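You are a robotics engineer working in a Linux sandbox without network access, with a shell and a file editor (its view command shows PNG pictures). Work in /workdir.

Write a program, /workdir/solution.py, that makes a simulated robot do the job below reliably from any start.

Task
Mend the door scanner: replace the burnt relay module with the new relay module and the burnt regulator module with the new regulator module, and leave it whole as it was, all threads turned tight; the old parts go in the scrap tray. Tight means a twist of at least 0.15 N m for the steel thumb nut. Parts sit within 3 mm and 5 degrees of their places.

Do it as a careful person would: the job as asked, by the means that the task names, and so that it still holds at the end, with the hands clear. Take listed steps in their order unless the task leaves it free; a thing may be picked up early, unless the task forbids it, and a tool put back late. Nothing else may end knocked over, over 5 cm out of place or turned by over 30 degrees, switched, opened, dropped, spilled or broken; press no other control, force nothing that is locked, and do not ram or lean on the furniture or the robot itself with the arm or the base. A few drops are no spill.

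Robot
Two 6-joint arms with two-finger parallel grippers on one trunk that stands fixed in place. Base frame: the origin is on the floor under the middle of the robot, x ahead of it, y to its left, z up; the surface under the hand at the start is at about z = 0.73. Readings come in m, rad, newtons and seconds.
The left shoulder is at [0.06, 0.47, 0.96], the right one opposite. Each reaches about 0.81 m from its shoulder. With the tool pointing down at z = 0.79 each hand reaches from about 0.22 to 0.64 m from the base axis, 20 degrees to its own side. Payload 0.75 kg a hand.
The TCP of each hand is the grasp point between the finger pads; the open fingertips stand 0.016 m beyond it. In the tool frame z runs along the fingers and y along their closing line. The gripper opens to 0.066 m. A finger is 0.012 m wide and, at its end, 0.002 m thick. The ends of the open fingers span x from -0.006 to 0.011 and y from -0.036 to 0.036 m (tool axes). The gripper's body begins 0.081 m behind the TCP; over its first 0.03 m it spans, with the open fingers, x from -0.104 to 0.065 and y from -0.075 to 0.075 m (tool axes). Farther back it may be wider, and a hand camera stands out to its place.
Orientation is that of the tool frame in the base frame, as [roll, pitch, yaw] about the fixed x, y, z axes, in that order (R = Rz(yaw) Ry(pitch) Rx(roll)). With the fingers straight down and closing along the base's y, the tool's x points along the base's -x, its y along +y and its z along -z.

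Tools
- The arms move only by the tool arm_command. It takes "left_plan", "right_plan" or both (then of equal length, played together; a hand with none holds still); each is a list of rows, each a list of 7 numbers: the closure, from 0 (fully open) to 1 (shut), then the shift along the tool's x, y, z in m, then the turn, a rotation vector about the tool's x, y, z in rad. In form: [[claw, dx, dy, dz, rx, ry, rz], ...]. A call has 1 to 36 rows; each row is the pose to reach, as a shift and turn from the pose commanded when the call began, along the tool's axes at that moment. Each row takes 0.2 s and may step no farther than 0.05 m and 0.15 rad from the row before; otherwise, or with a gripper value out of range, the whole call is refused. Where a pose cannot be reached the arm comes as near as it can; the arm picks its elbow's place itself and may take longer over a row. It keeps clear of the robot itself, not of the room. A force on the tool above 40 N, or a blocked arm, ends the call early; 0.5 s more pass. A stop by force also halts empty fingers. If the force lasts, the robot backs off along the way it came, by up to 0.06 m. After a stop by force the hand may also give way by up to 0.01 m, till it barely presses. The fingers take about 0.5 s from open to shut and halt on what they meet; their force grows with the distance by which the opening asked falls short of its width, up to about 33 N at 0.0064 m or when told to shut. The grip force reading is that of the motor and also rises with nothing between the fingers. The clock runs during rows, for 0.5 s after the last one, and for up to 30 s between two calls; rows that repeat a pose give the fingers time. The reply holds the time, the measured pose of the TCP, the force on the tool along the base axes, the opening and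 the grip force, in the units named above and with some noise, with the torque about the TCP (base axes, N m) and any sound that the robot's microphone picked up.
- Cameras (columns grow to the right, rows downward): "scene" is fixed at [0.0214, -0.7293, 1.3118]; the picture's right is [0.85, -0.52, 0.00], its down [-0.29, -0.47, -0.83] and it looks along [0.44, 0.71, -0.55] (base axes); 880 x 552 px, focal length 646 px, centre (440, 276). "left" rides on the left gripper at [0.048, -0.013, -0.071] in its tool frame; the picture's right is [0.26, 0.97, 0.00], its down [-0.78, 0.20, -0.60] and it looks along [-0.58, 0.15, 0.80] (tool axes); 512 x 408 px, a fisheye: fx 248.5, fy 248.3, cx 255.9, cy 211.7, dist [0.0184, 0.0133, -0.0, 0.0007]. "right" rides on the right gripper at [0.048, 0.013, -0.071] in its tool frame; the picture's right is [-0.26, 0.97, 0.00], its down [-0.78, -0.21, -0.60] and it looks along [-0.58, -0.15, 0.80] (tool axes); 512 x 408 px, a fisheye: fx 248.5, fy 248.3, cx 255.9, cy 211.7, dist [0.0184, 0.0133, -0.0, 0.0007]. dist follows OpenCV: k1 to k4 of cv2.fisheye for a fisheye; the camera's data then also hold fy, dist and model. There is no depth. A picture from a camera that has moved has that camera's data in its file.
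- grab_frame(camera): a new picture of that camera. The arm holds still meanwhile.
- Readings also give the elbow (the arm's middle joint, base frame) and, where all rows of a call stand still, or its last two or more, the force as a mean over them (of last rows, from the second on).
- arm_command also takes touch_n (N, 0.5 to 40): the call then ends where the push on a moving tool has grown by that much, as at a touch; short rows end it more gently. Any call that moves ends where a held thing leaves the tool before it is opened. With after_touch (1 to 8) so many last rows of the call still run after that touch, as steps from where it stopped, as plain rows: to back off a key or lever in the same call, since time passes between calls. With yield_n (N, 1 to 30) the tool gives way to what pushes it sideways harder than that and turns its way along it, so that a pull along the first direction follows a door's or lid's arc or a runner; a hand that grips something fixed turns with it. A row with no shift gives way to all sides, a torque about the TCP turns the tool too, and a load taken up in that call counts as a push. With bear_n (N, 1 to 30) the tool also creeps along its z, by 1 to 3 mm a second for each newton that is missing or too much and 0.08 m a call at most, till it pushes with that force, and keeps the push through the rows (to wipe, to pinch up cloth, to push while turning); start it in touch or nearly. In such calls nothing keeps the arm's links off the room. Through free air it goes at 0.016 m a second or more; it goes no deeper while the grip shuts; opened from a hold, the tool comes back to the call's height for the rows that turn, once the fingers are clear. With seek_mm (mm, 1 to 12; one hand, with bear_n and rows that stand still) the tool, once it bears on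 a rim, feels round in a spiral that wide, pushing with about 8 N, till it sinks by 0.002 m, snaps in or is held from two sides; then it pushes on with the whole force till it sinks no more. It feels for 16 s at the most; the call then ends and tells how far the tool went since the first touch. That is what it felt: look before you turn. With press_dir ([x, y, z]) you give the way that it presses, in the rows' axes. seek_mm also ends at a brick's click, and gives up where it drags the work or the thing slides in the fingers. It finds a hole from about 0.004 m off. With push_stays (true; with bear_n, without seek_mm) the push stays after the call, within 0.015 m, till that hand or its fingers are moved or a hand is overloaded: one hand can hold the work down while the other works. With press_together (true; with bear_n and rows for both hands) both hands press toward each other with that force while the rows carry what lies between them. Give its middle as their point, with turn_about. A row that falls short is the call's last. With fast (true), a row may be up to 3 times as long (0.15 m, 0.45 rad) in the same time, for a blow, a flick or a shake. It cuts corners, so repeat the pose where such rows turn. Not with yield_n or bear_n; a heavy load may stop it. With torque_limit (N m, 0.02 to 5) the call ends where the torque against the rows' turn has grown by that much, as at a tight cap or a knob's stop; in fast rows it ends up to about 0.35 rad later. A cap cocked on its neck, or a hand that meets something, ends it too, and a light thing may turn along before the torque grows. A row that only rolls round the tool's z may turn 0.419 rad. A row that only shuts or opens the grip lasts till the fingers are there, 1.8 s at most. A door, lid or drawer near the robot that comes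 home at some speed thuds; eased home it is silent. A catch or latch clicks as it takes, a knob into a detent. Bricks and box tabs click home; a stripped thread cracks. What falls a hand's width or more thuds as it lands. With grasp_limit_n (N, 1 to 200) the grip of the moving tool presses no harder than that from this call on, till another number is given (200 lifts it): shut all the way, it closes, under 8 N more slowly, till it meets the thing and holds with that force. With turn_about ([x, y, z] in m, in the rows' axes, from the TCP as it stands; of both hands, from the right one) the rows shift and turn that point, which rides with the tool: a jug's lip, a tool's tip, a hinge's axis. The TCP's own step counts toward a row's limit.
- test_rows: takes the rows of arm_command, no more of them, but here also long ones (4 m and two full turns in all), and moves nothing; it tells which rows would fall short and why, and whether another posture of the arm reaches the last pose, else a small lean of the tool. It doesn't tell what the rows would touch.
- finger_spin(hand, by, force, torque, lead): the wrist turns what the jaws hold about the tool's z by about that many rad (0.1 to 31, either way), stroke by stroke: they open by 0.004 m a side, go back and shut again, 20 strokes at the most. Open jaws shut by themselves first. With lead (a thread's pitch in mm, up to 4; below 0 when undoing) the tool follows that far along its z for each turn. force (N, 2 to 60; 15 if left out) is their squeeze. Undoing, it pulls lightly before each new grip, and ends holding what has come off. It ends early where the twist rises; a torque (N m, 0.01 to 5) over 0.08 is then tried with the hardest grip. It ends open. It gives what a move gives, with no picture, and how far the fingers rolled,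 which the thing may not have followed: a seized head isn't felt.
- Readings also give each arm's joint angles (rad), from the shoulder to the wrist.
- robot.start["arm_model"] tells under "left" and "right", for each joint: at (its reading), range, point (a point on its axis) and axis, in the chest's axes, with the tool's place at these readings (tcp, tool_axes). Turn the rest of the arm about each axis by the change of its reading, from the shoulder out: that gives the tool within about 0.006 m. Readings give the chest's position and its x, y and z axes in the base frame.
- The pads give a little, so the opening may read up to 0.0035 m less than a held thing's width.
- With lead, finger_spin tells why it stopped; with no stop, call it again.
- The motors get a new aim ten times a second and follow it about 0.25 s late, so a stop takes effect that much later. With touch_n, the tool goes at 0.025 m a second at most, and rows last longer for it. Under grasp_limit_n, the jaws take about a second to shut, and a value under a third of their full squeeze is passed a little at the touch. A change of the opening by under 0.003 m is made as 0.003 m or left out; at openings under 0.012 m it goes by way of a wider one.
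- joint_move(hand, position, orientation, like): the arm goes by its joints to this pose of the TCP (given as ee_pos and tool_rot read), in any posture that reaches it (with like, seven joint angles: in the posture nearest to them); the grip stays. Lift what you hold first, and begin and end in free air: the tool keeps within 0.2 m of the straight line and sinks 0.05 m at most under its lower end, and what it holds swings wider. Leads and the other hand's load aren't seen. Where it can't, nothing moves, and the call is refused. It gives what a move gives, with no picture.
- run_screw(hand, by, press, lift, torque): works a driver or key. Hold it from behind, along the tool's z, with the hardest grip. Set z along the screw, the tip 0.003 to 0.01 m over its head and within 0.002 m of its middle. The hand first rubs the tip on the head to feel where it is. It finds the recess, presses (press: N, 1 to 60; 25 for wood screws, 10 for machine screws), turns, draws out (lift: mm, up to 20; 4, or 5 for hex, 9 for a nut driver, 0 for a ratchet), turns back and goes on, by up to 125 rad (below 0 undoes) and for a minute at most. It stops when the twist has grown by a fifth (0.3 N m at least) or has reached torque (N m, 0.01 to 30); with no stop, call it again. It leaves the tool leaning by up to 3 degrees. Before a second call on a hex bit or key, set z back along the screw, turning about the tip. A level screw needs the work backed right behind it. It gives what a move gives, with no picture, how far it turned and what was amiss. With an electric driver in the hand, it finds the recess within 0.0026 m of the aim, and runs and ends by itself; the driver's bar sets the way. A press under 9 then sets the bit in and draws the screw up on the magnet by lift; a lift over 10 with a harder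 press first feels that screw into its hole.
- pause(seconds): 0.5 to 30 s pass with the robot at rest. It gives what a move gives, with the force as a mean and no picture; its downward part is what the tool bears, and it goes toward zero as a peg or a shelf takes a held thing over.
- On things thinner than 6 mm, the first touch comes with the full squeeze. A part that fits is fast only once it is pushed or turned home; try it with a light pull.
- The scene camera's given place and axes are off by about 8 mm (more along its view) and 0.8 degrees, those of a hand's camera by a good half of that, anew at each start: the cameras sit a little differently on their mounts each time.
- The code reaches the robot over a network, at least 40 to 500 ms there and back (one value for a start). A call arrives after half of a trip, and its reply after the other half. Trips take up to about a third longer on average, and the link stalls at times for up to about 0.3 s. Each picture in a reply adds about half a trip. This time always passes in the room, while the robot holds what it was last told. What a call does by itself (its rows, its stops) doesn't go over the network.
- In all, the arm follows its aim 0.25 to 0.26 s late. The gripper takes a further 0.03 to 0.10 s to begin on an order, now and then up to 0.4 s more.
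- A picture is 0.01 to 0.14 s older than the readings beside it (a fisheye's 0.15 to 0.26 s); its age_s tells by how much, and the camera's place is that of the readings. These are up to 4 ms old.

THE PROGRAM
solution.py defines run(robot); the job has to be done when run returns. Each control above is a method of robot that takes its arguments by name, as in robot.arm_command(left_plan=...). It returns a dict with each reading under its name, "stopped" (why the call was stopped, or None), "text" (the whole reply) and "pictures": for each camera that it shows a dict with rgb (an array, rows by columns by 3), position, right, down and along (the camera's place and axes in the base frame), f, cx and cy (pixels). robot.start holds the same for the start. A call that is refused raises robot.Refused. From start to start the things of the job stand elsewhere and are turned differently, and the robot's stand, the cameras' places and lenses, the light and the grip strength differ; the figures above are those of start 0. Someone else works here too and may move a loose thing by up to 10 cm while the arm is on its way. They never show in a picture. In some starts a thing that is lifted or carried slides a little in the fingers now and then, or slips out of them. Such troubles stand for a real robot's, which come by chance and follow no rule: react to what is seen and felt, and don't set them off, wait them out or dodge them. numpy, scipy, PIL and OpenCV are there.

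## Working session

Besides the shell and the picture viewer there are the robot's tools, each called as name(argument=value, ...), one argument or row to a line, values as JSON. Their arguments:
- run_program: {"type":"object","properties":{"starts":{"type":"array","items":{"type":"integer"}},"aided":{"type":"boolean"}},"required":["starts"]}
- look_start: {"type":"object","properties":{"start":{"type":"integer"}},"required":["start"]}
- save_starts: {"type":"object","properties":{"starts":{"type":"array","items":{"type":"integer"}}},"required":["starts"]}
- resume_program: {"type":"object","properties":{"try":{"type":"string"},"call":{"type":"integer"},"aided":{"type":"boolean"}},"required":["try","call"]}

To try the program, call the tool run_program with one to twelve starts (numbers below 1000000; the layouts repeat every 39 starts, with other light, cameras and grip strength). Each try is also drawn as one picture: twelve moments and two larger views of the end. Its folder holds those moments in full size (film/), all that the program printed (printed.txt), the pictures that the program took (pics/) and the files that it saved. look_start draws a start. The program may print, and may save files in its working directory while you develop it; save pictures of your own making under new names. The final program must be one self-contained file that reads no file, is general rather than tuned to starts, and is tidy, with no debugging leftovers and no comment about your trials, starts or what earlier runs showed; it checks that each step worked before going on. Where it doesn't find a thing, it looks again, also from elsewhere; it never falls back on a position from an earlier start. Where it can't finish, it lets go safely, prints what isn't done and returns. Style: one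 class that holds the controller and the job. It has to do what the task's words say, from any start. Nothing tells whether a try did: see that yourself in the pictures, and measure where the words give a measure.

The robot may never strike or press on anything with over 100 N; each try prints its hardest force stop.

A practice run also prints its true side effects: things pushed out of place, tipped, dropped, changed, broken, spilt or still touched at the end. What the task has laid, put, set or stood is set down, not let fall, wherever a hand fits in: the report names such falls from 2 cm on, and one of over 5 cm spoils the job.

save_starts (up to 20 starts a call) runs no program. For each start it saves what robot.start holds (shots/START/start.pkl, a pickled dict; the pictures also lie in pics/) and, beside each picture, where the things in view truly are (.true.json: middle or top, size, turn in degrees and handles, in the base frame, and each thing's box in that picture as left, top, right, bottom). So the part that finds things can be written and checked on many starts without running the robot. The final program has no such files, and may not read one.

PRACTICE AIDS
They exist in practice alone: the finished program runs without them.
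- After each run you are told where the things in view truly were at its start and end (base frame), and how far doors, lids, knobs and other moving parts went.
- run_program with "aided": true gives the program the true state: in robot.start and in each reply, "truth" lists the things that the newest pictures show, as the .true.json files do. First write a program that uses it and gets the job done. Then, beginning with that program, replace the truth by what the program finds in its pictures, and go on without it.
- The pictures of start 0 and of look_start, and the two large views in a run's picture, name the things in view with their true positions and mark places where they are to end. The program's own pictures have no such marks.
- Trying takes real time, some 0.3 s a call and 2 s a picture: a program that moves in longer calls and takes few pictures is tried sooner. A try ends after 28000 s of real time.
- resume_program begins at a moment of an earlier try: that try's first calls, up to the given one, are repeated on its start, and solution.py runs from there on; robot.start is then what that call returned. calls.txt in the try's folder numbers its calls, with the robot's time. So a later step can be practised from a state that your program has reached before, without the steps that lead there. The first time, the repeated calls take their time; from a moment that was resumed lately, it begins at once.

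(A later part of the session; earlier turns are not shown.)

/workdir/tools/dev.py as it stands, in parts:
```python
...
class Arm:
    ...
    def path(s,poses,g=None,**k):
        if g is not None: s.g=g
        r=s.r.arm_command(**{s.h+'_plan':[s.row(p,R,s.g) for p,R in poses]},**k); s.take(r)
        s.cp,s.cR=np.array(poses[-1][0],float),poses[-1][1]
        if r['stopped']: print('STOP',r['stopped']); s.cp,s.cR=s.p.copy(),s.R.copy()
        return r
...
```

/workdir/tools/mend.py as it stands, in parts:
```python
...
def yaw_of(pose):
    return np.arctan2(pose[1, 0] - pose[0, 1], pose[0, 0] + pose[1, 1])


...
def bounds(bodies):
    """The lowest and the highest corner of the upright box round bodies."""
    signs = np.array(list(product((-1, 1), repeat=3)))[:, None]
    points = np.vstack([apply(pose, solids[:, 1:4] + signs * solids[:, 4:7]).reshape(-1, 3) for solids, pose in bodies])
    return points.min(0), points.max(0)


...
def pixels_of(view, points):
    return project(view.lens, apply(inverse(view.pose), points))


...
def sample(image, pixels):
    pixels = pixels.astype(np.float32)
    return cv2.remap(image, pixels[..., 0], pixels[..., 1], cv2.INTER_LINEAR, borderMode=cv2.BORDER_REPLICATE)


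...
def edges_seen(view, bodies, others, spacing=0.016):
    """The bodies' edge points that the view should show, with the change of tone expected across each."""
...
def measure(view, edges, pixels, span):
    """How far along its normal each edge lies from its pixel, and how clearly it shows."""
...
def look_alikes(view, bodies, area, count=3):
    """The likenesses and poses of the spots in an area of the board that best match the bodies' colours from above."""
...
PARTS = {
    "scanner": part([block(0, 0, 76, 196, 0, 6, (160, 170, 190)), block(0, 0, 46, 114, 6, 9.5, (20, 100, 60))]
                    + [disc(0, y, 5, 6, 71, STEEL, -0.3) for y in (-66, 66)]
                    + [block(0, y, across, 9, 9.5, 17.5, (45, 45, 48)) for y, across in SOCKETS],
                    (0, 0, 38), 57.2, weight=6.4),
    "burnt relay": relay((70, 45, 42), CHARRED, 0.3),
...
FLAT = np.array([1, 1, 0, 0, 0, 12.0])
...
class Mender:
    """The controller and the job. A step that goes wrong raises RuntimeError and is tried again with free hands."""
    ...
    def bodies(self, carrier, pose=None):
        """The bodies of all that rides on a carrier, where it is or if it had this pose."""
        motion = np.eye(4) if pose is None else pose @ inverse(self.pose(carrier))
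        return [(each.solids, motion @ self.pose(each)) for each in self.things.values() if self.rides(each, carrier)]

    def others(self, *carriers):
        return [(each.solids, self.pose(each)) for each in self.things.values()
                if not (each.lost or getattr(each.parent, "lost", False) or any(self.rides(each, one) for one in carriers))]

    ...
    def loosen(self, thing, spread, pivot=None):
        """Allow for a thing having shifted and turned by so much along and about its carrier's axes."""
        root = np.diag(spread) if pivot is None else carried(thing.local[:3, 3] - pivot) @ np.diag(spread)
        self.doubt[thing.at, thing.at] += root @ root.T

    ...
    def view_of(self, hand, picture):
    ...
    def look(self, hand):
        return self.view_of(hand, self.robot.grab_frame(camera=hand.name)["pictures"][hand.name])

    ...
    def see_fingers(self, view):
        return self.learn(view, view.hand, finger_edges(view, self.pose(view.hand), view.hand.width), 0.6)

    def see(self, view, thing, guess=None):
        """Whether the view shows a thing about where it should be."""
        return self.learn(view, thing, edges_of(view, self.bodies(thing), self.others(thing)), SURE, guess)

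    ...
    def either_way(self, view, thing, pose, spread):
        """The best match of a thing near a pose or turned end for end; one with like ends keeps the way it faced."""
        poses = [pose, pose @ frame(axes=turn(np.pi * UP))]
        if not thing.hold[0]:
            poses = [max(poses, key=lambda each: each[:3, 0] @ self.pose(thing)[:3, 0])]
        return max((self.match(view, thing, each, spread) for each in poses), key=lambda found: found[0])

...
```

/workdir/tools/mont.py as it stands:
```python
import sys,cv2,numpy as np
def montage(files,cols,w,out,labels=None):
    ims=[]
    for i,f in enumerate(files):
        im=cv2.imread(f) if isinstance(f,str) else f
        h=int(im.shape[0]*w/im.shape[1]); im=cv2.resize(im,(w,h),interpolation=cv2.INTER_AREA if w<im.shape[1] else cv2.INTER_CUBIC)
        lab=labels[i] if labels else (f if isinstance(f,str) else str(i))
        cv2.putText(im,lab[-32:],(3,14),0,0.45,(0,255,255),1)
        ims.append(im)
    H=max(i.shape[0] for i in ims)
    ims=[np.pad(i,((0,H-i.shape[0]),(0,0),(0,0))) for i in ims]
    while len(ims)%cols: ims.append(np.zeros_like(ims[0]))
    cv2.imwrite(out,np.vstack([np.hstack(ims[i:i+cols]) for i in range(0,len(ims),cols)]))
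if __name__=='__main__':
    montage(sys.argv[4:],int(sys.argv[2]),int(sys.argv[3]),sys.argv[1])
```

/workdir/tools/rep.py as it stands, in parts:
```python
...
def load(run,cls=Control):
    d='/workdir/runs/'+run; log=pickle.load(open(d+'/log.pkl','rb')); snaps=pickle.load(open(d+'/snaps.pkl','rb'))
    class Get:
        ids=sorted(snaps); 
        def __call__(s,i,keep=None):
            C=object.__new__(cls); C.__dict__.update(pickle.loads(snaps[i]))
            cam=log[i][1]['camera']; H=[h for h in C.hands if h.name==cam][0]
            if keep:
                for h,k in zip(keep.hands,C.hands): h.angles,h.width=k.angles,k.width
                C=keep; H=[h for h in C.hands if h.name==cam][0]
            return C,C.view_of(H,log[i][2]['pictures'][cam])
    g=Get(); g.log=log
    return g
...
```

```bash
cd /workdir; head -95 runs/021_start2/printed.txt
```

```text
#0 ===== STEP 0 survey [] t=0
#1 see l left: ok 0.94 d[ 0.4  2.2 -8.2][-0.3  0.3  0.3] (348.2,15.1,241.9|-106.3,t1.0) 
#4 see r right: ok 0.97 d[ 4.   0.8 -5.9][ 0.   0.  -0.2] (466.0,-333.1,239.4|44.5,t0.7) 
#5 seek 
#5   look_over left [0.4 0.2] 0.17 0 
#7     see l left: ok 1.0 d[-0.  0.  0.][-0.1  0.   0. ] (382.0,163.3,166.2|134.6,t0.4) 
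#7   look_over right [ 0.4 -0.2] 0.17 0 
#10     see r right: ok 0.99 d[-0.  0. -0.][-0. -0. -0.] (377.4,-161.0,165.7|70.3,t0.8) 
#10   match scanner 0.75 (419.7,-113.0,-0.7|3.1,t1.1)
#10   see r scanner: ok 0.75 d[ 0.2  0.2 -0.7][-0.6 -0.9  0. ] (416.8,-111.5,0.0|2.8,t0.0) err[-1.2  3.5  0.5] dyaw 2.8 tilt 0
#10   look_over left [0.4 0.3] 0.17 0 
#13     see l left: ok 0.99 d[-0. -0.  0.][-0.1  0.  -0. ] (362.4,341.7,169.5|-37.3,t0.3) 
#13   look_over right [ 0.4 -0.3] 0.17 0 
#16     see r right: ok 0.98 d[ 0.  0. -0.][-0. -0. -0.] (359.8,-340.1,169.3|-125.3,t0.5) 
#16   match scrap tray 0.50 (336.9,-417.7,-7.8|2.8,t3.0)
#16   see r scrap tray: ok 0.51 d[-0.4 -2.  -6. ][-0.   0.1 -0. ] (338.0,-414.9,0.0|2.2,t0.0) err[9.  0.1 0. ] dyaw 2.2 tilt 0
#16   look_over left [0.5 0.2] 0.17 0 
#19     see l left: ok 1.0 d[-0.  0.  0.][-0.  0. -0.] (498.6,201.1,168.2|110.9,t0.3) 
#19   look_over right [ 0.5 -0.2] 0.17 0 
#22     see r right: ok 0.99 d[ 0. -0. -0.][-0. -0. -0.] (500.7,-202.5,168.8|96.9,t0.4) 
#22   look_over left [0.3 0.1] 0.17 0 
#25     see l left: ok 0.89 d[-0.  0.  0.][-0. -0. -0.] (279.8,99.4,171.8|-27.0,t0.7) 
#25   match new relay 0.57 (398.9,38.0,-0.9|-36.9,t1.0)
#25   match new relay 0.73 (399.7,35.7,2.9|141.7,t1.4)
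#25   see l new relay: ok 0.74 d[-2.  -0.1  4.4][-0.9 -2.2 -1.1] (399.4,36.5,0.4|140.7,t2.1) err[ 7.  -0.3  0.4] dyaw 1.7 tilt 0
#25   look_over right [ 0.3 -0.1] 0.17 0 
#28     see r right: ok 0.91 d[ 0.  0. -0.][ 0. -0. -0.] (280.6,-101.2,170.1|135.8,t0.7) 
#28   look_over left [0.4 0.2] 0.17 2.0 
#31     see l left: ok 1.0 d[0. 0. 0.][ 0.  0. -0.] (380.0,160.0,170.2|-92.5,t0.4) 
#31   look_over right [ 0.4 -0.2] 0.17 2.0 
#34     see r right: ok 0.91 d[-0.  0. -0.][-0.  0. -0.] (378.4,-159.7,169.1|-144.4,t0.3) 
#34   look_over left [0.4 0.3] 0.17 2.0 
#37     see l left: ok 0.93 d[-0. -0. -0.][0. 0. 0.] (358.9,340.3,167.7|177.4,t0.5) 
#37   match new regulator 0.85 (349.1,190.5,0.5|-141.5,t0.3)
#37   match new regulator 0.44 (348.9,191.2,1.3|39.8,t0.4)
#37   see l new regulator: ok 0.88 d[ 0.1 -2.3 -2.7][ 0.1 -0.2 -1.6] (349.2,187.7,-0.8|-143.0,t0.1) err[ 8.2  6.7 -0.8] dyaw 1.0 tilt 0
#37 look_over right [ 0.4 -0.1  0.7] 0.15 0 
#40   see r right: ok 0.98 d[ 0. -0.  0.][ 0. -0. -0.] (421.1,-108.6,150.2|-156.9,t0.4) 
#40 match scanner 0.84 (420.0,-111.0,-3.2|2.4,t0.3)
#40 see r scanner: ok 0.84 d[ 1.  -2.9 -3. ][-0.   0.1  0.1] (419.6,-110.7,0.0|0.8,t0.0) err[1.6 4.3 0.5] dyaw 0.8 tilt 0
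#40 look_over right [ 0.4 -0.1  0.7] 0.13 1.5 
#42   see r right: ok 0.98 d[0. 0. 0.][-0.  0. -0.] (418.5,-110.2,128.5|148.9,t0.1) 
#42 see r scanner: ok 0.88 d[-1.4 -0.9 -0.3][-0.1  0.2 -0.1] (420.2,-111.6,0.0|0.8,t0.0) err[2.2 3.4 0.5] dyaw 0.8 tilt 0
#42 look_over right [ 0.4 -0.1  0.7] 0.13 -1.5 
#45   see r right: ok 0.96 d[-0. -0.  0.][-0. -0. -0.] (418.7,-110.9,125.2|-29.8,t0.6) 
#45 see r scanner: ok 0.78 d[0.3 0.1 0.1][ 0.  -0.3 -0.1] (419.7,-111.7,0.0|1.0,t0.0) err[1.7 3.3 0.5] dyaw 1.0 tilt 0
#45 ===== STEP 1 bring_scanner [] t=86
#45 put_aside new relay 
#45   inspect new relay 
#45     look_over left [0.4 0.  0.7] 0.07 0 
#50       see l left: ok 0.96 d[-0.  0. -0.][-0. -0. -0.] (398.9,36.9,70.4|-6.7,t0.5) 
#50     see l new relay: ok 0.61 d[-5.2 -4.2 -2.5][0.7 0.5 0.1] (395.3,35.0,0.5|138.8,t0.9) err[ 3.2 -1.8  0.5] dyaw -0.2 tilt 0
#50     match new relay 0.60 (395.1,35.2,0.5|138.8,t0.6)
#50     match new relay 0.49 (395.1,35.2,0.6|-41.3,t0.6)
#50   move new relay (269.7,-1.7,0.0|0.0,t0.0) {'yaws': array([0. , 1.6, 3.1, 4.7]), 'lean': 0.75}
#50     pick left new relay (1.8,0.0,-729.0|0.0,t0.0) 
#52       see l new relay: ok 0.68 d[-1.1  0.8 -0.2][ 0.2 -0.1 -0.1] (395.4,36.3,0.4|139.4,t0.6) err[ 3.3 -0.6  0.4] dyaw 0.4 tilt 0
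#54       see l new relay: ok 0.63 d[-0.2 -0.5  0.4][ 0.  0. -0.] (395.1,35.6,0.4|139.6,t0.7) err[ 3.  -1.3  0.4] dyaw 0.6 tilt 0
#58       settle l 4 calls miss[-0.6  0.5 -0.5][-0.4  0.2  0. ]
#63       settle l 5 calls miss[0.4 0.4 0.7][-0.1  0.   0.1]
#64       grip l 0 () -> 14.4
#64     set_down left new relay (269.7,-1.7,0.0|0.0,t0.0) 
#67       see l new relay: ok 0.83 d[-0.2 -0.4  1.3][-0.2  0.1  0.1] (269.7,-1.3,8.3|0.2,t0.4) err[ 2.6 -2.4  1.3] dyaw 0.2 tilt 1
#69       settle l 2 calls miss[-0.2 -1.4 -1.4][-0.4  0.5 -0.1]
#70       release left new relay None (269.5,0.8,0.0|0.1,t0.0) 
#71         grip l 32 () -> 32.4
#73     see l new relay: ok 0.83 d[0.7 0.1 1.8][-0.1  0.   0.2] (269.6,0.8,0.0|0.2,t0.0) err[ 2.6 -2.2  0. ] dyaw 0.2 tilt 0
#73 move scanner (375.0,0.0,0.0|0.0,t0.0) 
#75   pick right scanner (0.0,0.0,-703.0|0.0,t0.0) 
#78     see r scanner: ok 0.77 d[-0.8 -1.3 -0.1][-0.1  0.1 -0.1] (419.5,-112.7,0.0|0.8,t0.0) err[1.5 2.3 0.5] dyaw 0.8 tilt 0
#80     see r scanner: ok 0.77 d[-0.2 -0.6  0. ][-0. -0. -0.] (419.3,-113.1,0.0|0.7,t0.0) err[1.3 1.9 0.5] dyaw 0.7 tilt 0
#81     settle r 1 calls miss[-1.  -0.4  0.2][ 0.1 -0.2  0. ]
#86     settle r 5 calls miss[-0.2  0.1  0.2][ 0.4 -0.   0.1]
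#87     grip r 0 () -> 57.2
#87   set_down right scanner (375.0,0.0,0.0|0.0,t0.0) 
#90     see r scanner: ok 0.7 d[ 0.1 -0.2  0.1][ 0.3 -0.1  0. ] (375.9,-1.3,11.2|0.2,t0.4) err[-1.3  1.6 -2.3] dyaw 1.2 tilt 0
#91     settle r 1 calls miss[-0.4  1.6  0.4][-0.1  0.5 -0.1]
#92     release right scanner None (374.6,-3.0,0.0|0.1,t0.0) 
#93       grip r 75 () -> 65.9
#95   see r scanner: ok 0.77 d[-0.4  0.6 -1.5][-0.1  0.   0.1] (374.6,-2.9,0.0|0.3,t0.0) err[-0.4  0.1  0.5] dyaw 1.3 tilt 0
#95 ===== STEP 2 calibrate ['left'] t=148
#95 look_over left [ 0.4 -0.   0.7] 0.15 0 
#101   see l left: ok 0.97 d[-0.  0.  0.][-0. -0. -0.] (368.7,8.5,145.4|98.4,t0.9) 
#101 look_over left [ 0.4 -0.   0.7] 0.13 1.5 
#103   see l left: ok 1.0 d[0. 0. 0.][-0.  0. -0.] (371.6,0.9,130.3|-108.1,t0.3) 
#103 match scanner 0.78 (379.0,-4.3,-1.7|-0.2,t0.3)
#103 see l scanner: ok 0.78 d[ 4.3 -1.4 -1.6][ 0.1 -0.2 -0.5] (376.2,-3.0,0.0|-0.1,t0.0) err[ 1.2 -0.   0.5] dyaw 0.9 tilt 0
#103 look_over left [ 0.4 -0.   0.7] 0.13 -1.5 
#106   see l left: ok 0.83 d[-0.  0.  0.][ 0. -0.  0.] (370.8,4.1,127.6|88.9,t0.4) 
#106 see l scanner: ok 0.77 d[ 0.7 -0.6 -0.6][-0.3 -0.5  0. ] (376.0,-2.9,0.0|-0.1,t0.0) err[1.  0.1 0.5] dyaw 0.9 tilt 0
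#106 look_over left [ 0.4 -0.   0.7] 0.17 0.7 
#109   see l left: ok 0.99 d[ 0. -0.  0.][ 0.  0. -0.] (364.6,13.3,169.0|-165.5,t0.5) 
#109 see l scanner: ok 0.77 d[-0.1  1.2 -0.1][0.2 0.1 0.4] (376.1,-3.2,0.0|0.0,t0.0) err[ 1.1 -0.2  0.5] dyaw 1.0 tilt 0
#109 ===== STEP 3 calibrate ['right'] t=171
#109 look_over right [ 0.4 -0.   0.7] 0.15 0 
```

View /workdir/runs/021_start2/film.png

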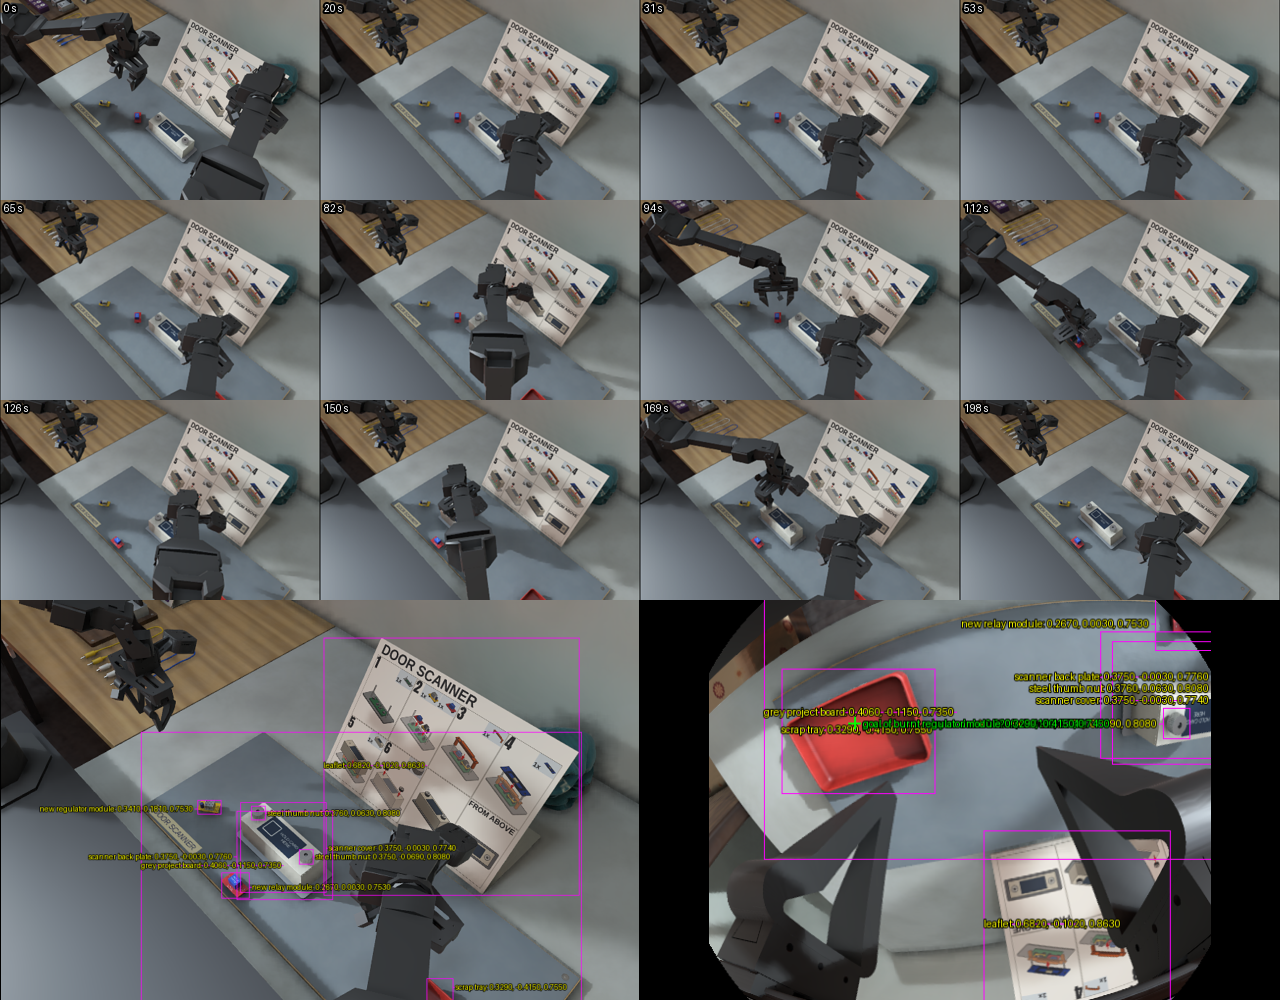

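```bash
cd /workdir; ls runs/021_start2/pics | head -20; cd runs/021_start2/pics; python3 /workdir/tools/mont.py /workdir/view/m1.png 3 512 007_left.png 013_left.png 019_left.png 025_left.png 031_left.png 037_left.png
```

```text
000_left.json
000_left.png
000_right.json
000_right.png
000_scene.json
000_scene.png
001_left.json
001_left.png
004_right.json
004_right.png
008_left.json
008_left.png
012_right.json
012_right.png
016_left.json
016_left.png
020_right.json
020_right.png
024_left.json
024_left.png[ WARN:0@0.006] global loadsave.cpp:275 findDecoder imread_('007_left.png'): can't open/read file: check file path/integrity
Traceback (most recent call last):
  File "/workdir/tools/mont.py", line 15, in <module>
    montage(sys.argv[4:],int(sys.argv[2]),int(sys.argv[3]),sys.argv[1])
    ~~~~~~~^^^^^^^^^^^^^^^^^^^^^^^^^^^^^^^^^^^^^^^^^^^^^^^^^^^^^^^^^^^^
  File "/workdir/tools/mont.py", line 6, in montage
    h=int(im.shape[0]*w/im.shape[1]); im=cv2.resize(im,(w,h),interpolation=cv2.INTER_AREA if w<im.shape[1] else cv2.INTER_CUBIC)
          ^^^^^^^^
AttributeError: 'NoneType' object has no attribute 'shape'
```

View /workdir/view/m1.png

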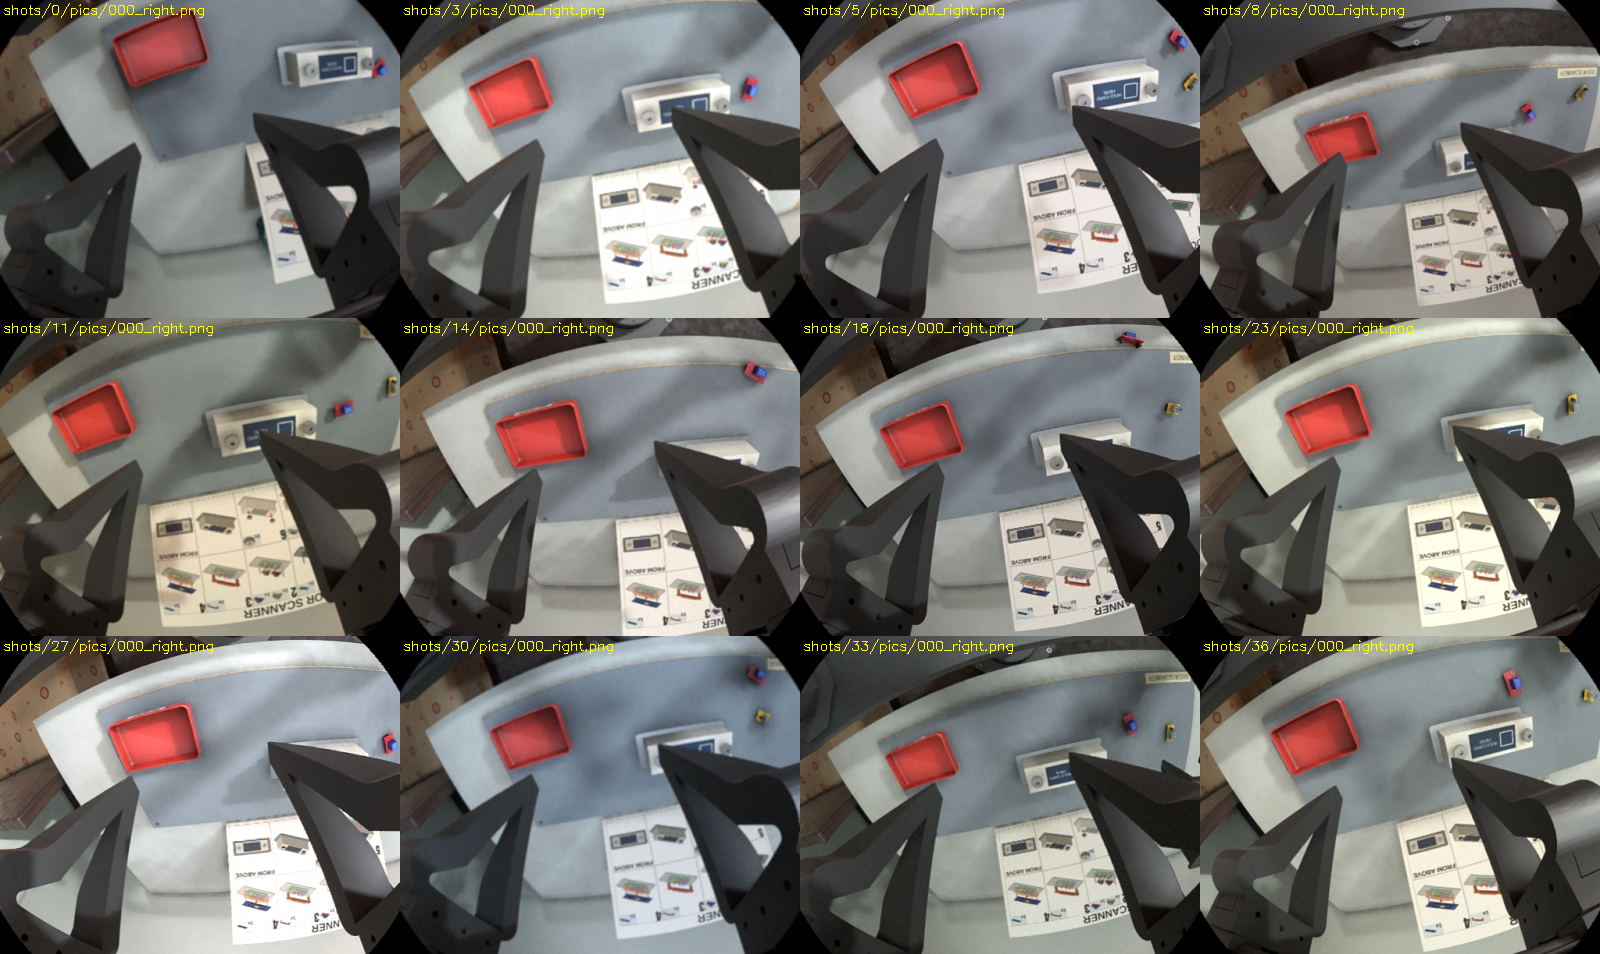

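```bash
cd /workdir; cat > tools/rp.py <<'E'
"""offline replay of a picture of a run"""
import sys,glob,pickle,os,re
sys.path.insert(0,'/workdir/tools')
import numpy as np, cv2
from devrun import *
import mend
from mont import montage
class Run:
    def __init__(s,name):
        s.dir=glob.glob(f'/workdir/runs/{name}*')[0]
        s.log=pickle.load(open(s.dir+'/log.pkl','rb')); s.snaps=pickle.load(open(s.dir+'/snaps.pkl','rb'))
        fs=sorted([f for f in glob.glob(s.dir+'/pics/*.png') if 'scene' not in f],key=lambda f:int(os.path.basename(f).split('_')[0]))
        ns=[n for n in sorted(s.log) if s.log[n][0]=='grab_frame' and s.log[n][1]['camera']!='scene']
        s.files=dict(zip(ns,fs[len(fs)-len(ns):]))
    def rgb(s,n): return cv2.imread(s.files[n])[:,:,::-1].copy()
    def at(s,n,cls=Dev):
        M=cls.__new__(cls); M.__dict__.update(pickle.loads(s.snaps[n])); M.snaps={}
        for t in M.things.values(): t.__dict__.update(PARTS[t.name])
        _,k,r=s.log[n]; M.robot=SimpleNamespace(n=n,truth=r.get('truth'))
        hand=[h for h in M.hands if h.name==k['camera']][0]
        pic=dict(r['pictures'][hand.name],rgb=s.rgb(n))
        return M,M.view_of(hand,pic)
def draw(view,bodies,others=[],S=3,crop=True,im=None,pad=20):
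    if im is None: im=cv2.resize(view.rgb[:,:,::-1].astype(np.uint8),None,fx=S,fy=S,interpolation=cv2.INTER_CUBIC)
    e=edges_seen(view,bodies,others,0.012)
    if len(e.points)==0: return im
    px=pixels_of(view,e.points); off,cl=measure(view,e,px,2)
    for p,o,c in zip(px,off,cl):
        cv2.circle(im,tuple(np.round(((p+0.5)*S-0.5)*16).astype(int)),16,(0,255,0) if (c>0.4 and abs(o)<1) else (0,0,255),-1,cv2.LINE_AA,4)
    if crop:
        a=np.maximum(px.min(0)-pad,0)*S; b=(px.max(0)+pad)*S
        im=im[int(a[1]):int(b[1]),int(a[0]):int(b[0])]
    return im
def fitbox(im,w,h):
    s=min(w/im.shape[1],h/im.shape[0]); im=cv2.resize(im,None,fx=s,fy=s,interpolation=cv2.INTER_AREA if s<1 else cv2.INTER_CUBIC)
    o=np.zeros((h,w,3),np.uint8); o[:im.shape[0],:im.shape[1]]=im[:h,:w]; return o
def sheet(ims,cols,w,h,labels=None,out='/workdir/view/m1.png'): montage([fitbox(i,w,h) for i in ims],cols,w,out,labels)
if __name__=='__main__':
    # rp.py run cols n n n:thing ...
    R=Run(sys.argv[1]); cols=int(sys.argv[2]); ims=[]
    for a in sys.argv[3:]:
        n,*t=a.split(':'); n=int(n); n=min(R.files,key=lambda m:abs(m-n))
        if t:
            M,v=R.at(n); th=[x for k,x in M.things.items() if t[0] in k][0]
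            if len(t)>1: M.loosen(th,0.001*FLAT); M.see(v,th)
            ims.append(draw(v,M.bodies(th),M.others(th)))
        else: ims.append(R.rgb(n)[:,:,::-1])
    w=min(768,1536//cols); sheet(ims,cols,w,int(w*0.8),sys.argv[3:])
E
python3 tools/rp.py 021 3 7 13 19 25 31 37
```

```text
(no output)
```

View /workdir/view/m1.png

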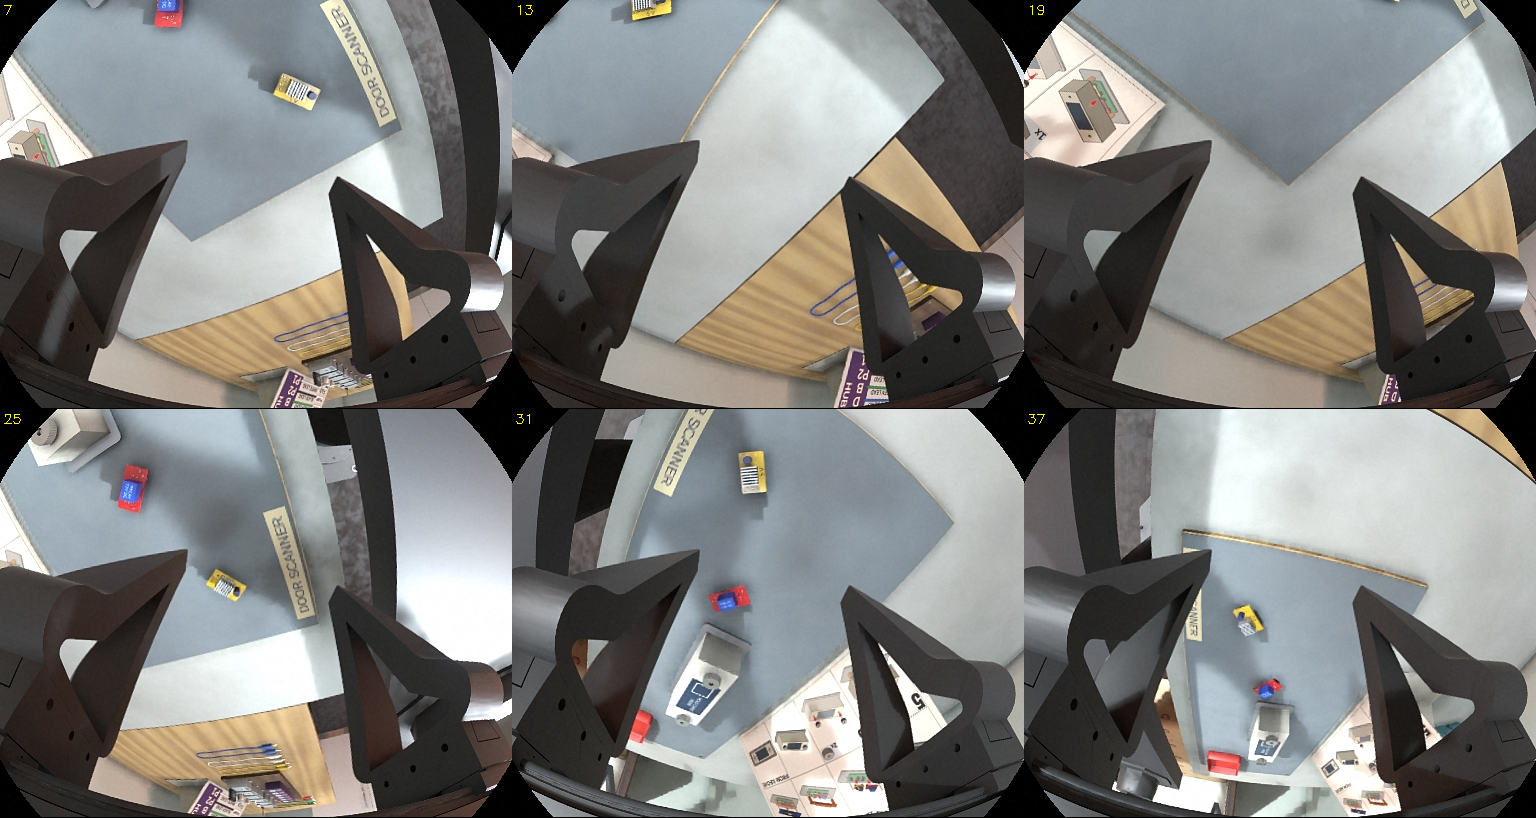

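```bash
cd /workdir; cat > tools/tfind.py <<'E'
import sys,json; sys.path.insert(0,'/workdir/tools')
from rp import *
def start(s):
    d=pickle.load(open(f'/workdir/shots/{s}/start.pkl','rb'))
    M=Mender(SimpleNamespace(start=d)); th={}
    for c in ['scene','left','right']:
        for t in json.load(open(f'/workdir/shots/{s}/pics/000_{c}.true.json'))['things']:
            if 'centre' in t: th[t['name']]=t
    return M,d,th
if __name__=='__main__':
  for s in map(int,sys.argv[1:]):
    M,d,th=start(s)
    for h in M.hands:
        v=M.view_of(h,d['pictures'][h.name]); M.see_fingers(v); out=[]
        for n in ('scanner','new relay','new regulator','scrap tray'):
            t=M.things[n]; c=np.array(th[TRUE[n]]['centre']); px=pixels_of(v,c[None])
            vis=sample(v.clear,px[None])[0,0]>0
            la=look_alikes(v,M.bodies(t,np.eye(4)),AREA)
            out.append(f"{n[-7:]}{'*' if vis else ' '} "+' '.join(f"{l:.2f}{'T' if np.linalg.norm(p[:2,3]-c[:2])<0.035 else '-'}" for l,p in la))
        print(s,h.name[0],' | '.join(out))
E
time python3 tools/tfind.py $(seq 0 3 38)
```

```text
0 l scanner  0.26- 0.22- 0.21- | w relay* 0.51T 0.26- 0.26- | gulator* 0.39T 0.25- 0.23- | ap tray  0.49- 0.26- 0.25-
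0 r scanner* 0.49T 0.37- 0.22- | w relay* 0.43T 0.32- 0.29- | gulator  0.24- 0.23- 0.23- | ap tray* 0.52T 0.31- 0.28-
3 l scanner* 0.36T 0.28- 0.21- | w relay* 0.51T 0.24T 0.17- | gulator* 0.21- 0.20- 0.20T | ap tray  0.20- 0.19- 0.18-
3 r scanner* 0.36T 0.22- 0.22- | w relay* 0.50T 0.32- 0.27- | gulator  0.23- 0.22- 0.20- | ap tray* 0.63T 0.35- 0.30-
6 l scanner  0.25- 0.24- 0.24- | w relay* 0.51T 0.28- 0.26- | gulator* 0.32T 0.24- 0.24- | ap tray* 0.50- 0.27- 0.20-
6 r scanner* 0.44- 0.33T 0.29- | w relay* 0.52T 0.34- 0.30- | gulator  0.25- 0.22- 0.21- | ap tray* 0.56T 0.35- 0.31-
9 l scanner  0.28- 0.24- 0.24- | w relay* 0.47T 0.27- 0.23- | gulator* 0.29T 0.22- 0.21- | ap tray* 0.69- 0.32T 0.31-
9 r scanner  0.26- 0.21- 0.18- | w relay* 0.31- 0.29- 0.28- | gulator  0.24- 0.23- 0.22- | ap tray* 0.66T 0.36- 0.29-
12 l scanner* 0.56T 0.43- 0.31- | w relay* 0.27T 0.27- 0.23- | gulator* 0.41T 0.28- 0.24T | ap tray  0.23- 0.19- 0.17-
12 r scanner* 0.41T 0.29- 0.25- | w relay  0.32- 0.25- 0.25- | gulator  0.23- 0.20- 0.19- | ap tray* 0.59T 0.33- 0.28-
15 l scanner  0.38T 0.33- 0.27- | w relay* 0.49T 0.27- 0.24- | gulator* 0.41T 0.22T 0.21- | ap tray* 0.67T 0.35- 0.33-
15 r scanner* 0.50T 0.28- 0.25- | w relay  0.31- 0.27- 0.26- | gulator  0.24- 0.21- 0.21- | ap tray* 0.62T 0.32- 0.30-
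18 l scanner* 0.50T 0.25- 0.24- | w relay* 0.31T 0.27T 0.23- | gulator* 0.43T 0.24- 0.20- | ap tray  0.33- 0.22- 0.19-
18 r scanner  0.30- 0.29- 0.23- | w relay* 0.30- 0.28T 0.28- | gulator* 0.32T 0.24- 0.23- | ap tray* 0.60T 0.42T 0.29-
21 l scanner* 0.57T 0.30- 0.25- | w relay* 0.41T 0.25- 0.20- | gulator* 0.40T 0.24T 0.20T | ap tray  0.33- 0.22- 0.17-
21 r scanner* 0.31T 0.26- 0.24- | w relay* 0.42T 0.35- 0.28- | gulator  0.25- 0.24- 0.21- | ap tray* 0.63T 0.35- 0.30-
24 l scanner* 0.37T 0.30- 0.22- | w relay* 0.57T 0.32- 0.24- | gulator* 0.30- 0.23- 0.22- | ap tray  0.28- 0.19- 0.19-
24 r scanner* 0.31- 0.30T 0.28- | w relay* 0.47T 0.32- 0.28- | gulator  0.25- 0.24- 0.20- | ap tray* 0.62T 0.33- 0.30-
27 l scanner* 0.33T 0.31- 0.25- | w relay* 0.48T 0.26- 0.26- | gulator* 0.31T 0.23- 0.22- | ap tray  0.35- 0.22- 0.18-
27 r scanner  0.27- 0.26- 0.21- | w relay* 0.31- 0.30- 0.28- | gulator  0.25- 0.24- 0.22- | ap tray* 0.67T 0.32- 0.31-
30 l scanner  0.26- 0.24- 0.23- | w relay* 0.42T 0.28- 0.25- | gulator* 0.49T 0.28- 0.25T | ap tray  0.22- 0.19- 0.17-
30 r scanner* 0.35- 0.31- 0.28- | w relay* 0.30- 0.29T 0.28- | gulator* 0.38T 0.24- 0.23T | ap tray* 0.58T 0.34- 0.32-
33 l scanner* 0.31- 0.30- 0.27- | w relay* 0.44T 0.30- 0.23- | gulator* 0.38T 0.24- 0.24T | ap tray  0.30- 0.25- 0.23-
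33 r scanner  0.29- 0.26- 0.23- | w relay* 0.40T 0.30- 0.29- | gulator* 0.32T 0.25- 0.23- | ap tray* 0.61T 0.38- 0.35-
36 l scanner  0.37- 0.24- 0.23- | w relay* 0.44T 0.25- 0.25- | gulator* 0.40T 0.23T 0.22- | ap tray* 0.61T 0.33- 0.22-
36 r scanner* 0.40T 0.28- 0.23- | w relay* 0.42- 0.32- 0.29- | gulator  0.25- 0.24- 0.24- | ap tray* 0.56T 0.46- 0.24-
real	0m56.519s
user	1m5.023s
sys	0m0.191s
```

```bash
cd /workdir; cat > tools/tfind2.py <<'E'
from tfind import *
T={};F={}
for s in map(int,sys.argv[1:]):
    M,d,th=start(s)
    for h in M.hands:
        v=M.view_of(h,d['pictures'][h.name]); M.see_fingers(v); out=[]
        for n in ('scanner','new relay','new regulator','scrap tray'):
            t=M.things[n]; c=np.array(th[TRUE[n]]['centre']); px=pixels_of(v,c[None])
            vis=sample(v.clear,px[None])[0,0]>0
            b=M.bodies(t,np.eye(4)); size=np.linalg.norm(bounds(b)[1][:2]); o=''
            for l,p in look_alikes(v,b,AREA):
                sh,p2=M.either_way(v,t,p,[size / 8, size / 8, 0.008, 0.05, 0.05, 0.12])
                dy=(np.degrees(yaw_of(p2))-th[TRUE[n]]['yaw']-90+180)%360-180
                if 'new' not in n: dy=(dy+90)%180-90
                k='-' if np.linalg.norm(p2[:2,3]-c[:2])>0.04 else 'T' if abs(dy)<12 else 'F' if abs(dy)>168 else 'x'
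                o+=f" {l:.2f}/{sh:.2f}{k}"
            out.append(f"{n[-3:]}{'*' if vis else ' '}"+o)
        print(s,h.name[0],' | '.join(out))
E
time python3 tools/tfind2.py $(seq 0 3 38)
```

```text
0 l ner  0.26/0.10- 0.22/0.33- 0.21/0.13- | lay* 0.51/0.67T 0.26/0.09- 0.26/0.04- | tor* 0.39/0.59T 0.25/0.26- 0.23/0.07- | ray  0.49/0.11- 0.26/0.07x 0.25/0.24-
0 r ner* 0.49/0.88T 0.37/0.17- 0.22/0.20- | lay* 0.43/0.61x 0.32/0.26- 0.29/0.29- | tor  0.24/0.18- 0.23/0.22- 0.23/0.15- | ray* 0.52/0.53T 0.31/0.16- 0.28/0.14-
3 l ner* 0.36/0.71T 0.28/0.12- 0.21/0.13- | lay* 0.51/0.68T 0.24/0.17F 0.17/0.18F | tor* 0.21/0.14- 0.20/0.12- 0.20/0.54T | ray  0.20/0.21- 0.19/0.15- 0.18/0.11-
3 r ner* 0.36/0.77T 0.22/0.15- 0.22/0.15- | lay* 0.50/0.79T 0.32/0.46- 0.27/0.28- | tor  0.23/0.19- 0.22/0.28- 0.20/0.22- | ray* 0.63/0.49T 0.35/0.23T 0.30/0.28-
6 l ner  0.25/0.14- 0.24/0.14- 0.24/0.11- | lay* 0.51/0.64T 0.28/0.14- 0.26/0.08- | tor* 0.32/0.50T 0.24/0.16- 0.24/0.08- | ray* 0.50/0.14x 0.27/0.09x 0.20/0.10-
6 r ner* 0.44/0.17- 0.33/0.79T 0.29/0.16- | lay* 0.52/0.75T 0.34/0.43- 0.30/0.21- | tor  0.25/0.22- 0.22/0.28- 0.21/0.28- | ray* 0.56/0.58T 0.35/0.35- 0.31/0.14-
9 l ner  0.28/0.13- 0.24/0.13- 0.24/0.14- | lay* 0.47/0.58T 0.27/0.24- 0.23/0.23- | tor* 0.29/0.66T 0.22/0.26- 0.21/0.33- | ray* 0.69/0.41T 0.32/0.48T 0.31/0.06-
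9 r ner  0.26/0.20- 0.21/0.10- 0.18/0.13- | lay* 0.31/0.45- 0.29/0.23- 0.28/0.20- | tor  0.24/0.21- 0.23/0.30- 0.22/0.12- | ray* 0.66/0.45T 0.36/0.11- 0.29/0.12-
12 l ner* 0.56/0.67T 0.43/0.19- 0.31/0.14- | lay* 0.27/0.29T 0.27/0.13- 0.23/0.11- | tor* 0.41/0.67T 0.28/0.24- 0.24/0.25F | ray  0.23/0.24- 0.19/0.07- 0.17/0.12-
12 r ner* 0.41/0.79T 0.29/0.07- 0.25/0.09- | lay  0.32/0.20- 0.25/0.21- 0.25/0.13- | tor  0.23/0.21- 0.20/0.20- 0.19/0.16- | ray* 0.59/0.44T 0.33/0.20x 0.28/0.15-
15 l ner  0.38/0.74T 0.33/0.21- 0.27/0.23- | lay* 0.49/0.73T 0.27/0.26- 0.24/0.30- | tor* 0.41/0.65T 0.22/0.18F 0.21/0.29- | ray* 0.67/0.45T 0.35/0.27T 0.33/0.13-
15 r ner* 0.50/0.83T 0.28/0.18- 0.25/0.07- | lay  0.31/0.29- 0.27/0.23- 0.26/0.28- | tor  0.24/0.23- 0.21/0.28- 0.21/0.22- | ray* 0.62/0.64T 0.32/0.29x 0.30/0.19-
18 l ner* 0.50/0.70T 0.25/0.13- 0.24/0.13- | lay* 0.31/0.41T 0.27/0.37F 0.23/0.21- | tor* 0.43/0.64T 0.24/0.23- 0.20/0.09- | ray  0.33/0.17- 0.22/0.16- 0.19/0.18-
18 r ner  0.30/0.23- 0.29/0.19- 0.23/0.14- | lay* 0.30/0.36- 0.28/0.18F 0.28/0.23- | tor* 0.32/0.92T 0.24/0.26- 0.23/0.30- | ray* 0.60/0.47T 0.42/0.36x 0.29/0.20-
21 l ner* 0.57/0.78T 0.30/0.21- 0.25/0.09- | lay* 0.41/0.52T 0.25/0.21- 0.20/0.02- | tor* 0.40/0.75T 0.24/0.22x 0.20/0.23F | ray  0.33/0.28- 0.22/0.12- 0.17/0.18-
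21 r ner* 0.31/0.81T 0.26/0.21- 0.24/0.15- | lay* 0.42/0.65T 0.35/0.49- 0.28/0.30- | tor  0.25/0.33- 0.24/0.21- 0.21/0.22- | ray* 0.63/0.54T 0.35/0.28T 0.30/0.36-
24 l ner* 0.37/0.75T 0.30/0.12- 0.22/0.13- | lay* 0.57/0.78T 0.32/0.10- 0.24/0.28- | tor* 0.30/0.19- 0.23/0.11- 0.22/0.14- | ray  0.28/0.20- 0.19/0.14- 0.19/0.03-
24 r ner* 0.31/0.15- 0.30/0.85T 0.28/0.20- | lay* 0.47/0.71T 0.32/0.52- 0.28/0.29- | tor  0.25/0.21- 0.24/0.31- 0.20/0.22- | ray* 0.62/0.37T 0.33/0.10- 0.30/0.16T
27 l ner* 0.33/0.39T 0.31/0.10- 0.25/0.07- | lay* 0.48/0.50T 0.26/0.04- 0.26/0.03- | tor* 0.31/0.48T 0.23/0.11- 0.22/0.15- | ray  0.35/0.04- 0.22/0.13- 0.18/0.09-
27 r ner  0.27/0.17- 0.26/0.12- 0.21/0.19- | lay* 0.31/0.25- 0.30/0.33- 0.28/0.28- | tor  0.25/0.19- 0.24/0.22- 0.22/0.30- | ray* 0.67/0.33T 0.32/0.18- 0.31/0.23T
30 l ner  0.26/0.16- 0.24/0.08- 0.23/0.12- | lay* 0.42/0.45T 0.28/0.20- 0.25/0.13- | tor* 0.49/0.67T 0.28/0.15- 0.25/0.22F | ray  0.22/0.43- 0.19/0.02- 0.17/0.05-
30 r ner* 0.35/0.17- 0.31/0.14- 0.28/0.10- | lay* 0.30/0.46- 0.29/0.28x 0.28/0.26- | tor* 0.38/0.51T 0.24/0.18- 0.23/0.21F | ray* 0.58/0.37T 0.34/0.10- 0.32/0.22T
33 l ner* 0.31/0.24- 0.30/0.37- 0.27/0.15- | lay* 0.44/0.63T 0.30/0.17- 0.23/0.15- | tor* 0.38/0.86T 0.24/0.25- 0.24/0.31F | ray  0.30/0.23- 0.25/0.21- 0.23/0.57x
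33 r ner  0.29/0.19- 0.26/0.10- 0.23/0.13- | lay* 0.40/0.79T 0.30/0.41- 0.29/0.16- | tor* 0.32/0.61T 0.25/0.27- 0.23/0.15- | ray* 0.61/0.45T 0.38/0.06x 0.35/0.02-
36 l ner  0.37/0.18- 0.24/0.14- 0.23/0.05- | lay* 0.44/0.52T 0.25/0.08- 0.25/0.09- | tor* 0.40/0.80T 0.23/0.13x 0.22/0.09- | ray* 0.61/0.15x 0.33/0.04- 0.22/0.27-
36 r ner* 0.40/0.87T 0.28/0.17- 0.23/0.14- | lay* 0.42/0.62T 0.32/0.47- 0.29/0.27- | tor  0.25/0.21- 0.24/0.39- 0.24/0.32- | ray* 0.56/0.42T 0.46/0.27- 0.24/0.15T
real	1m12.909s
user	1m41.264s
sys	0m0.232s
```

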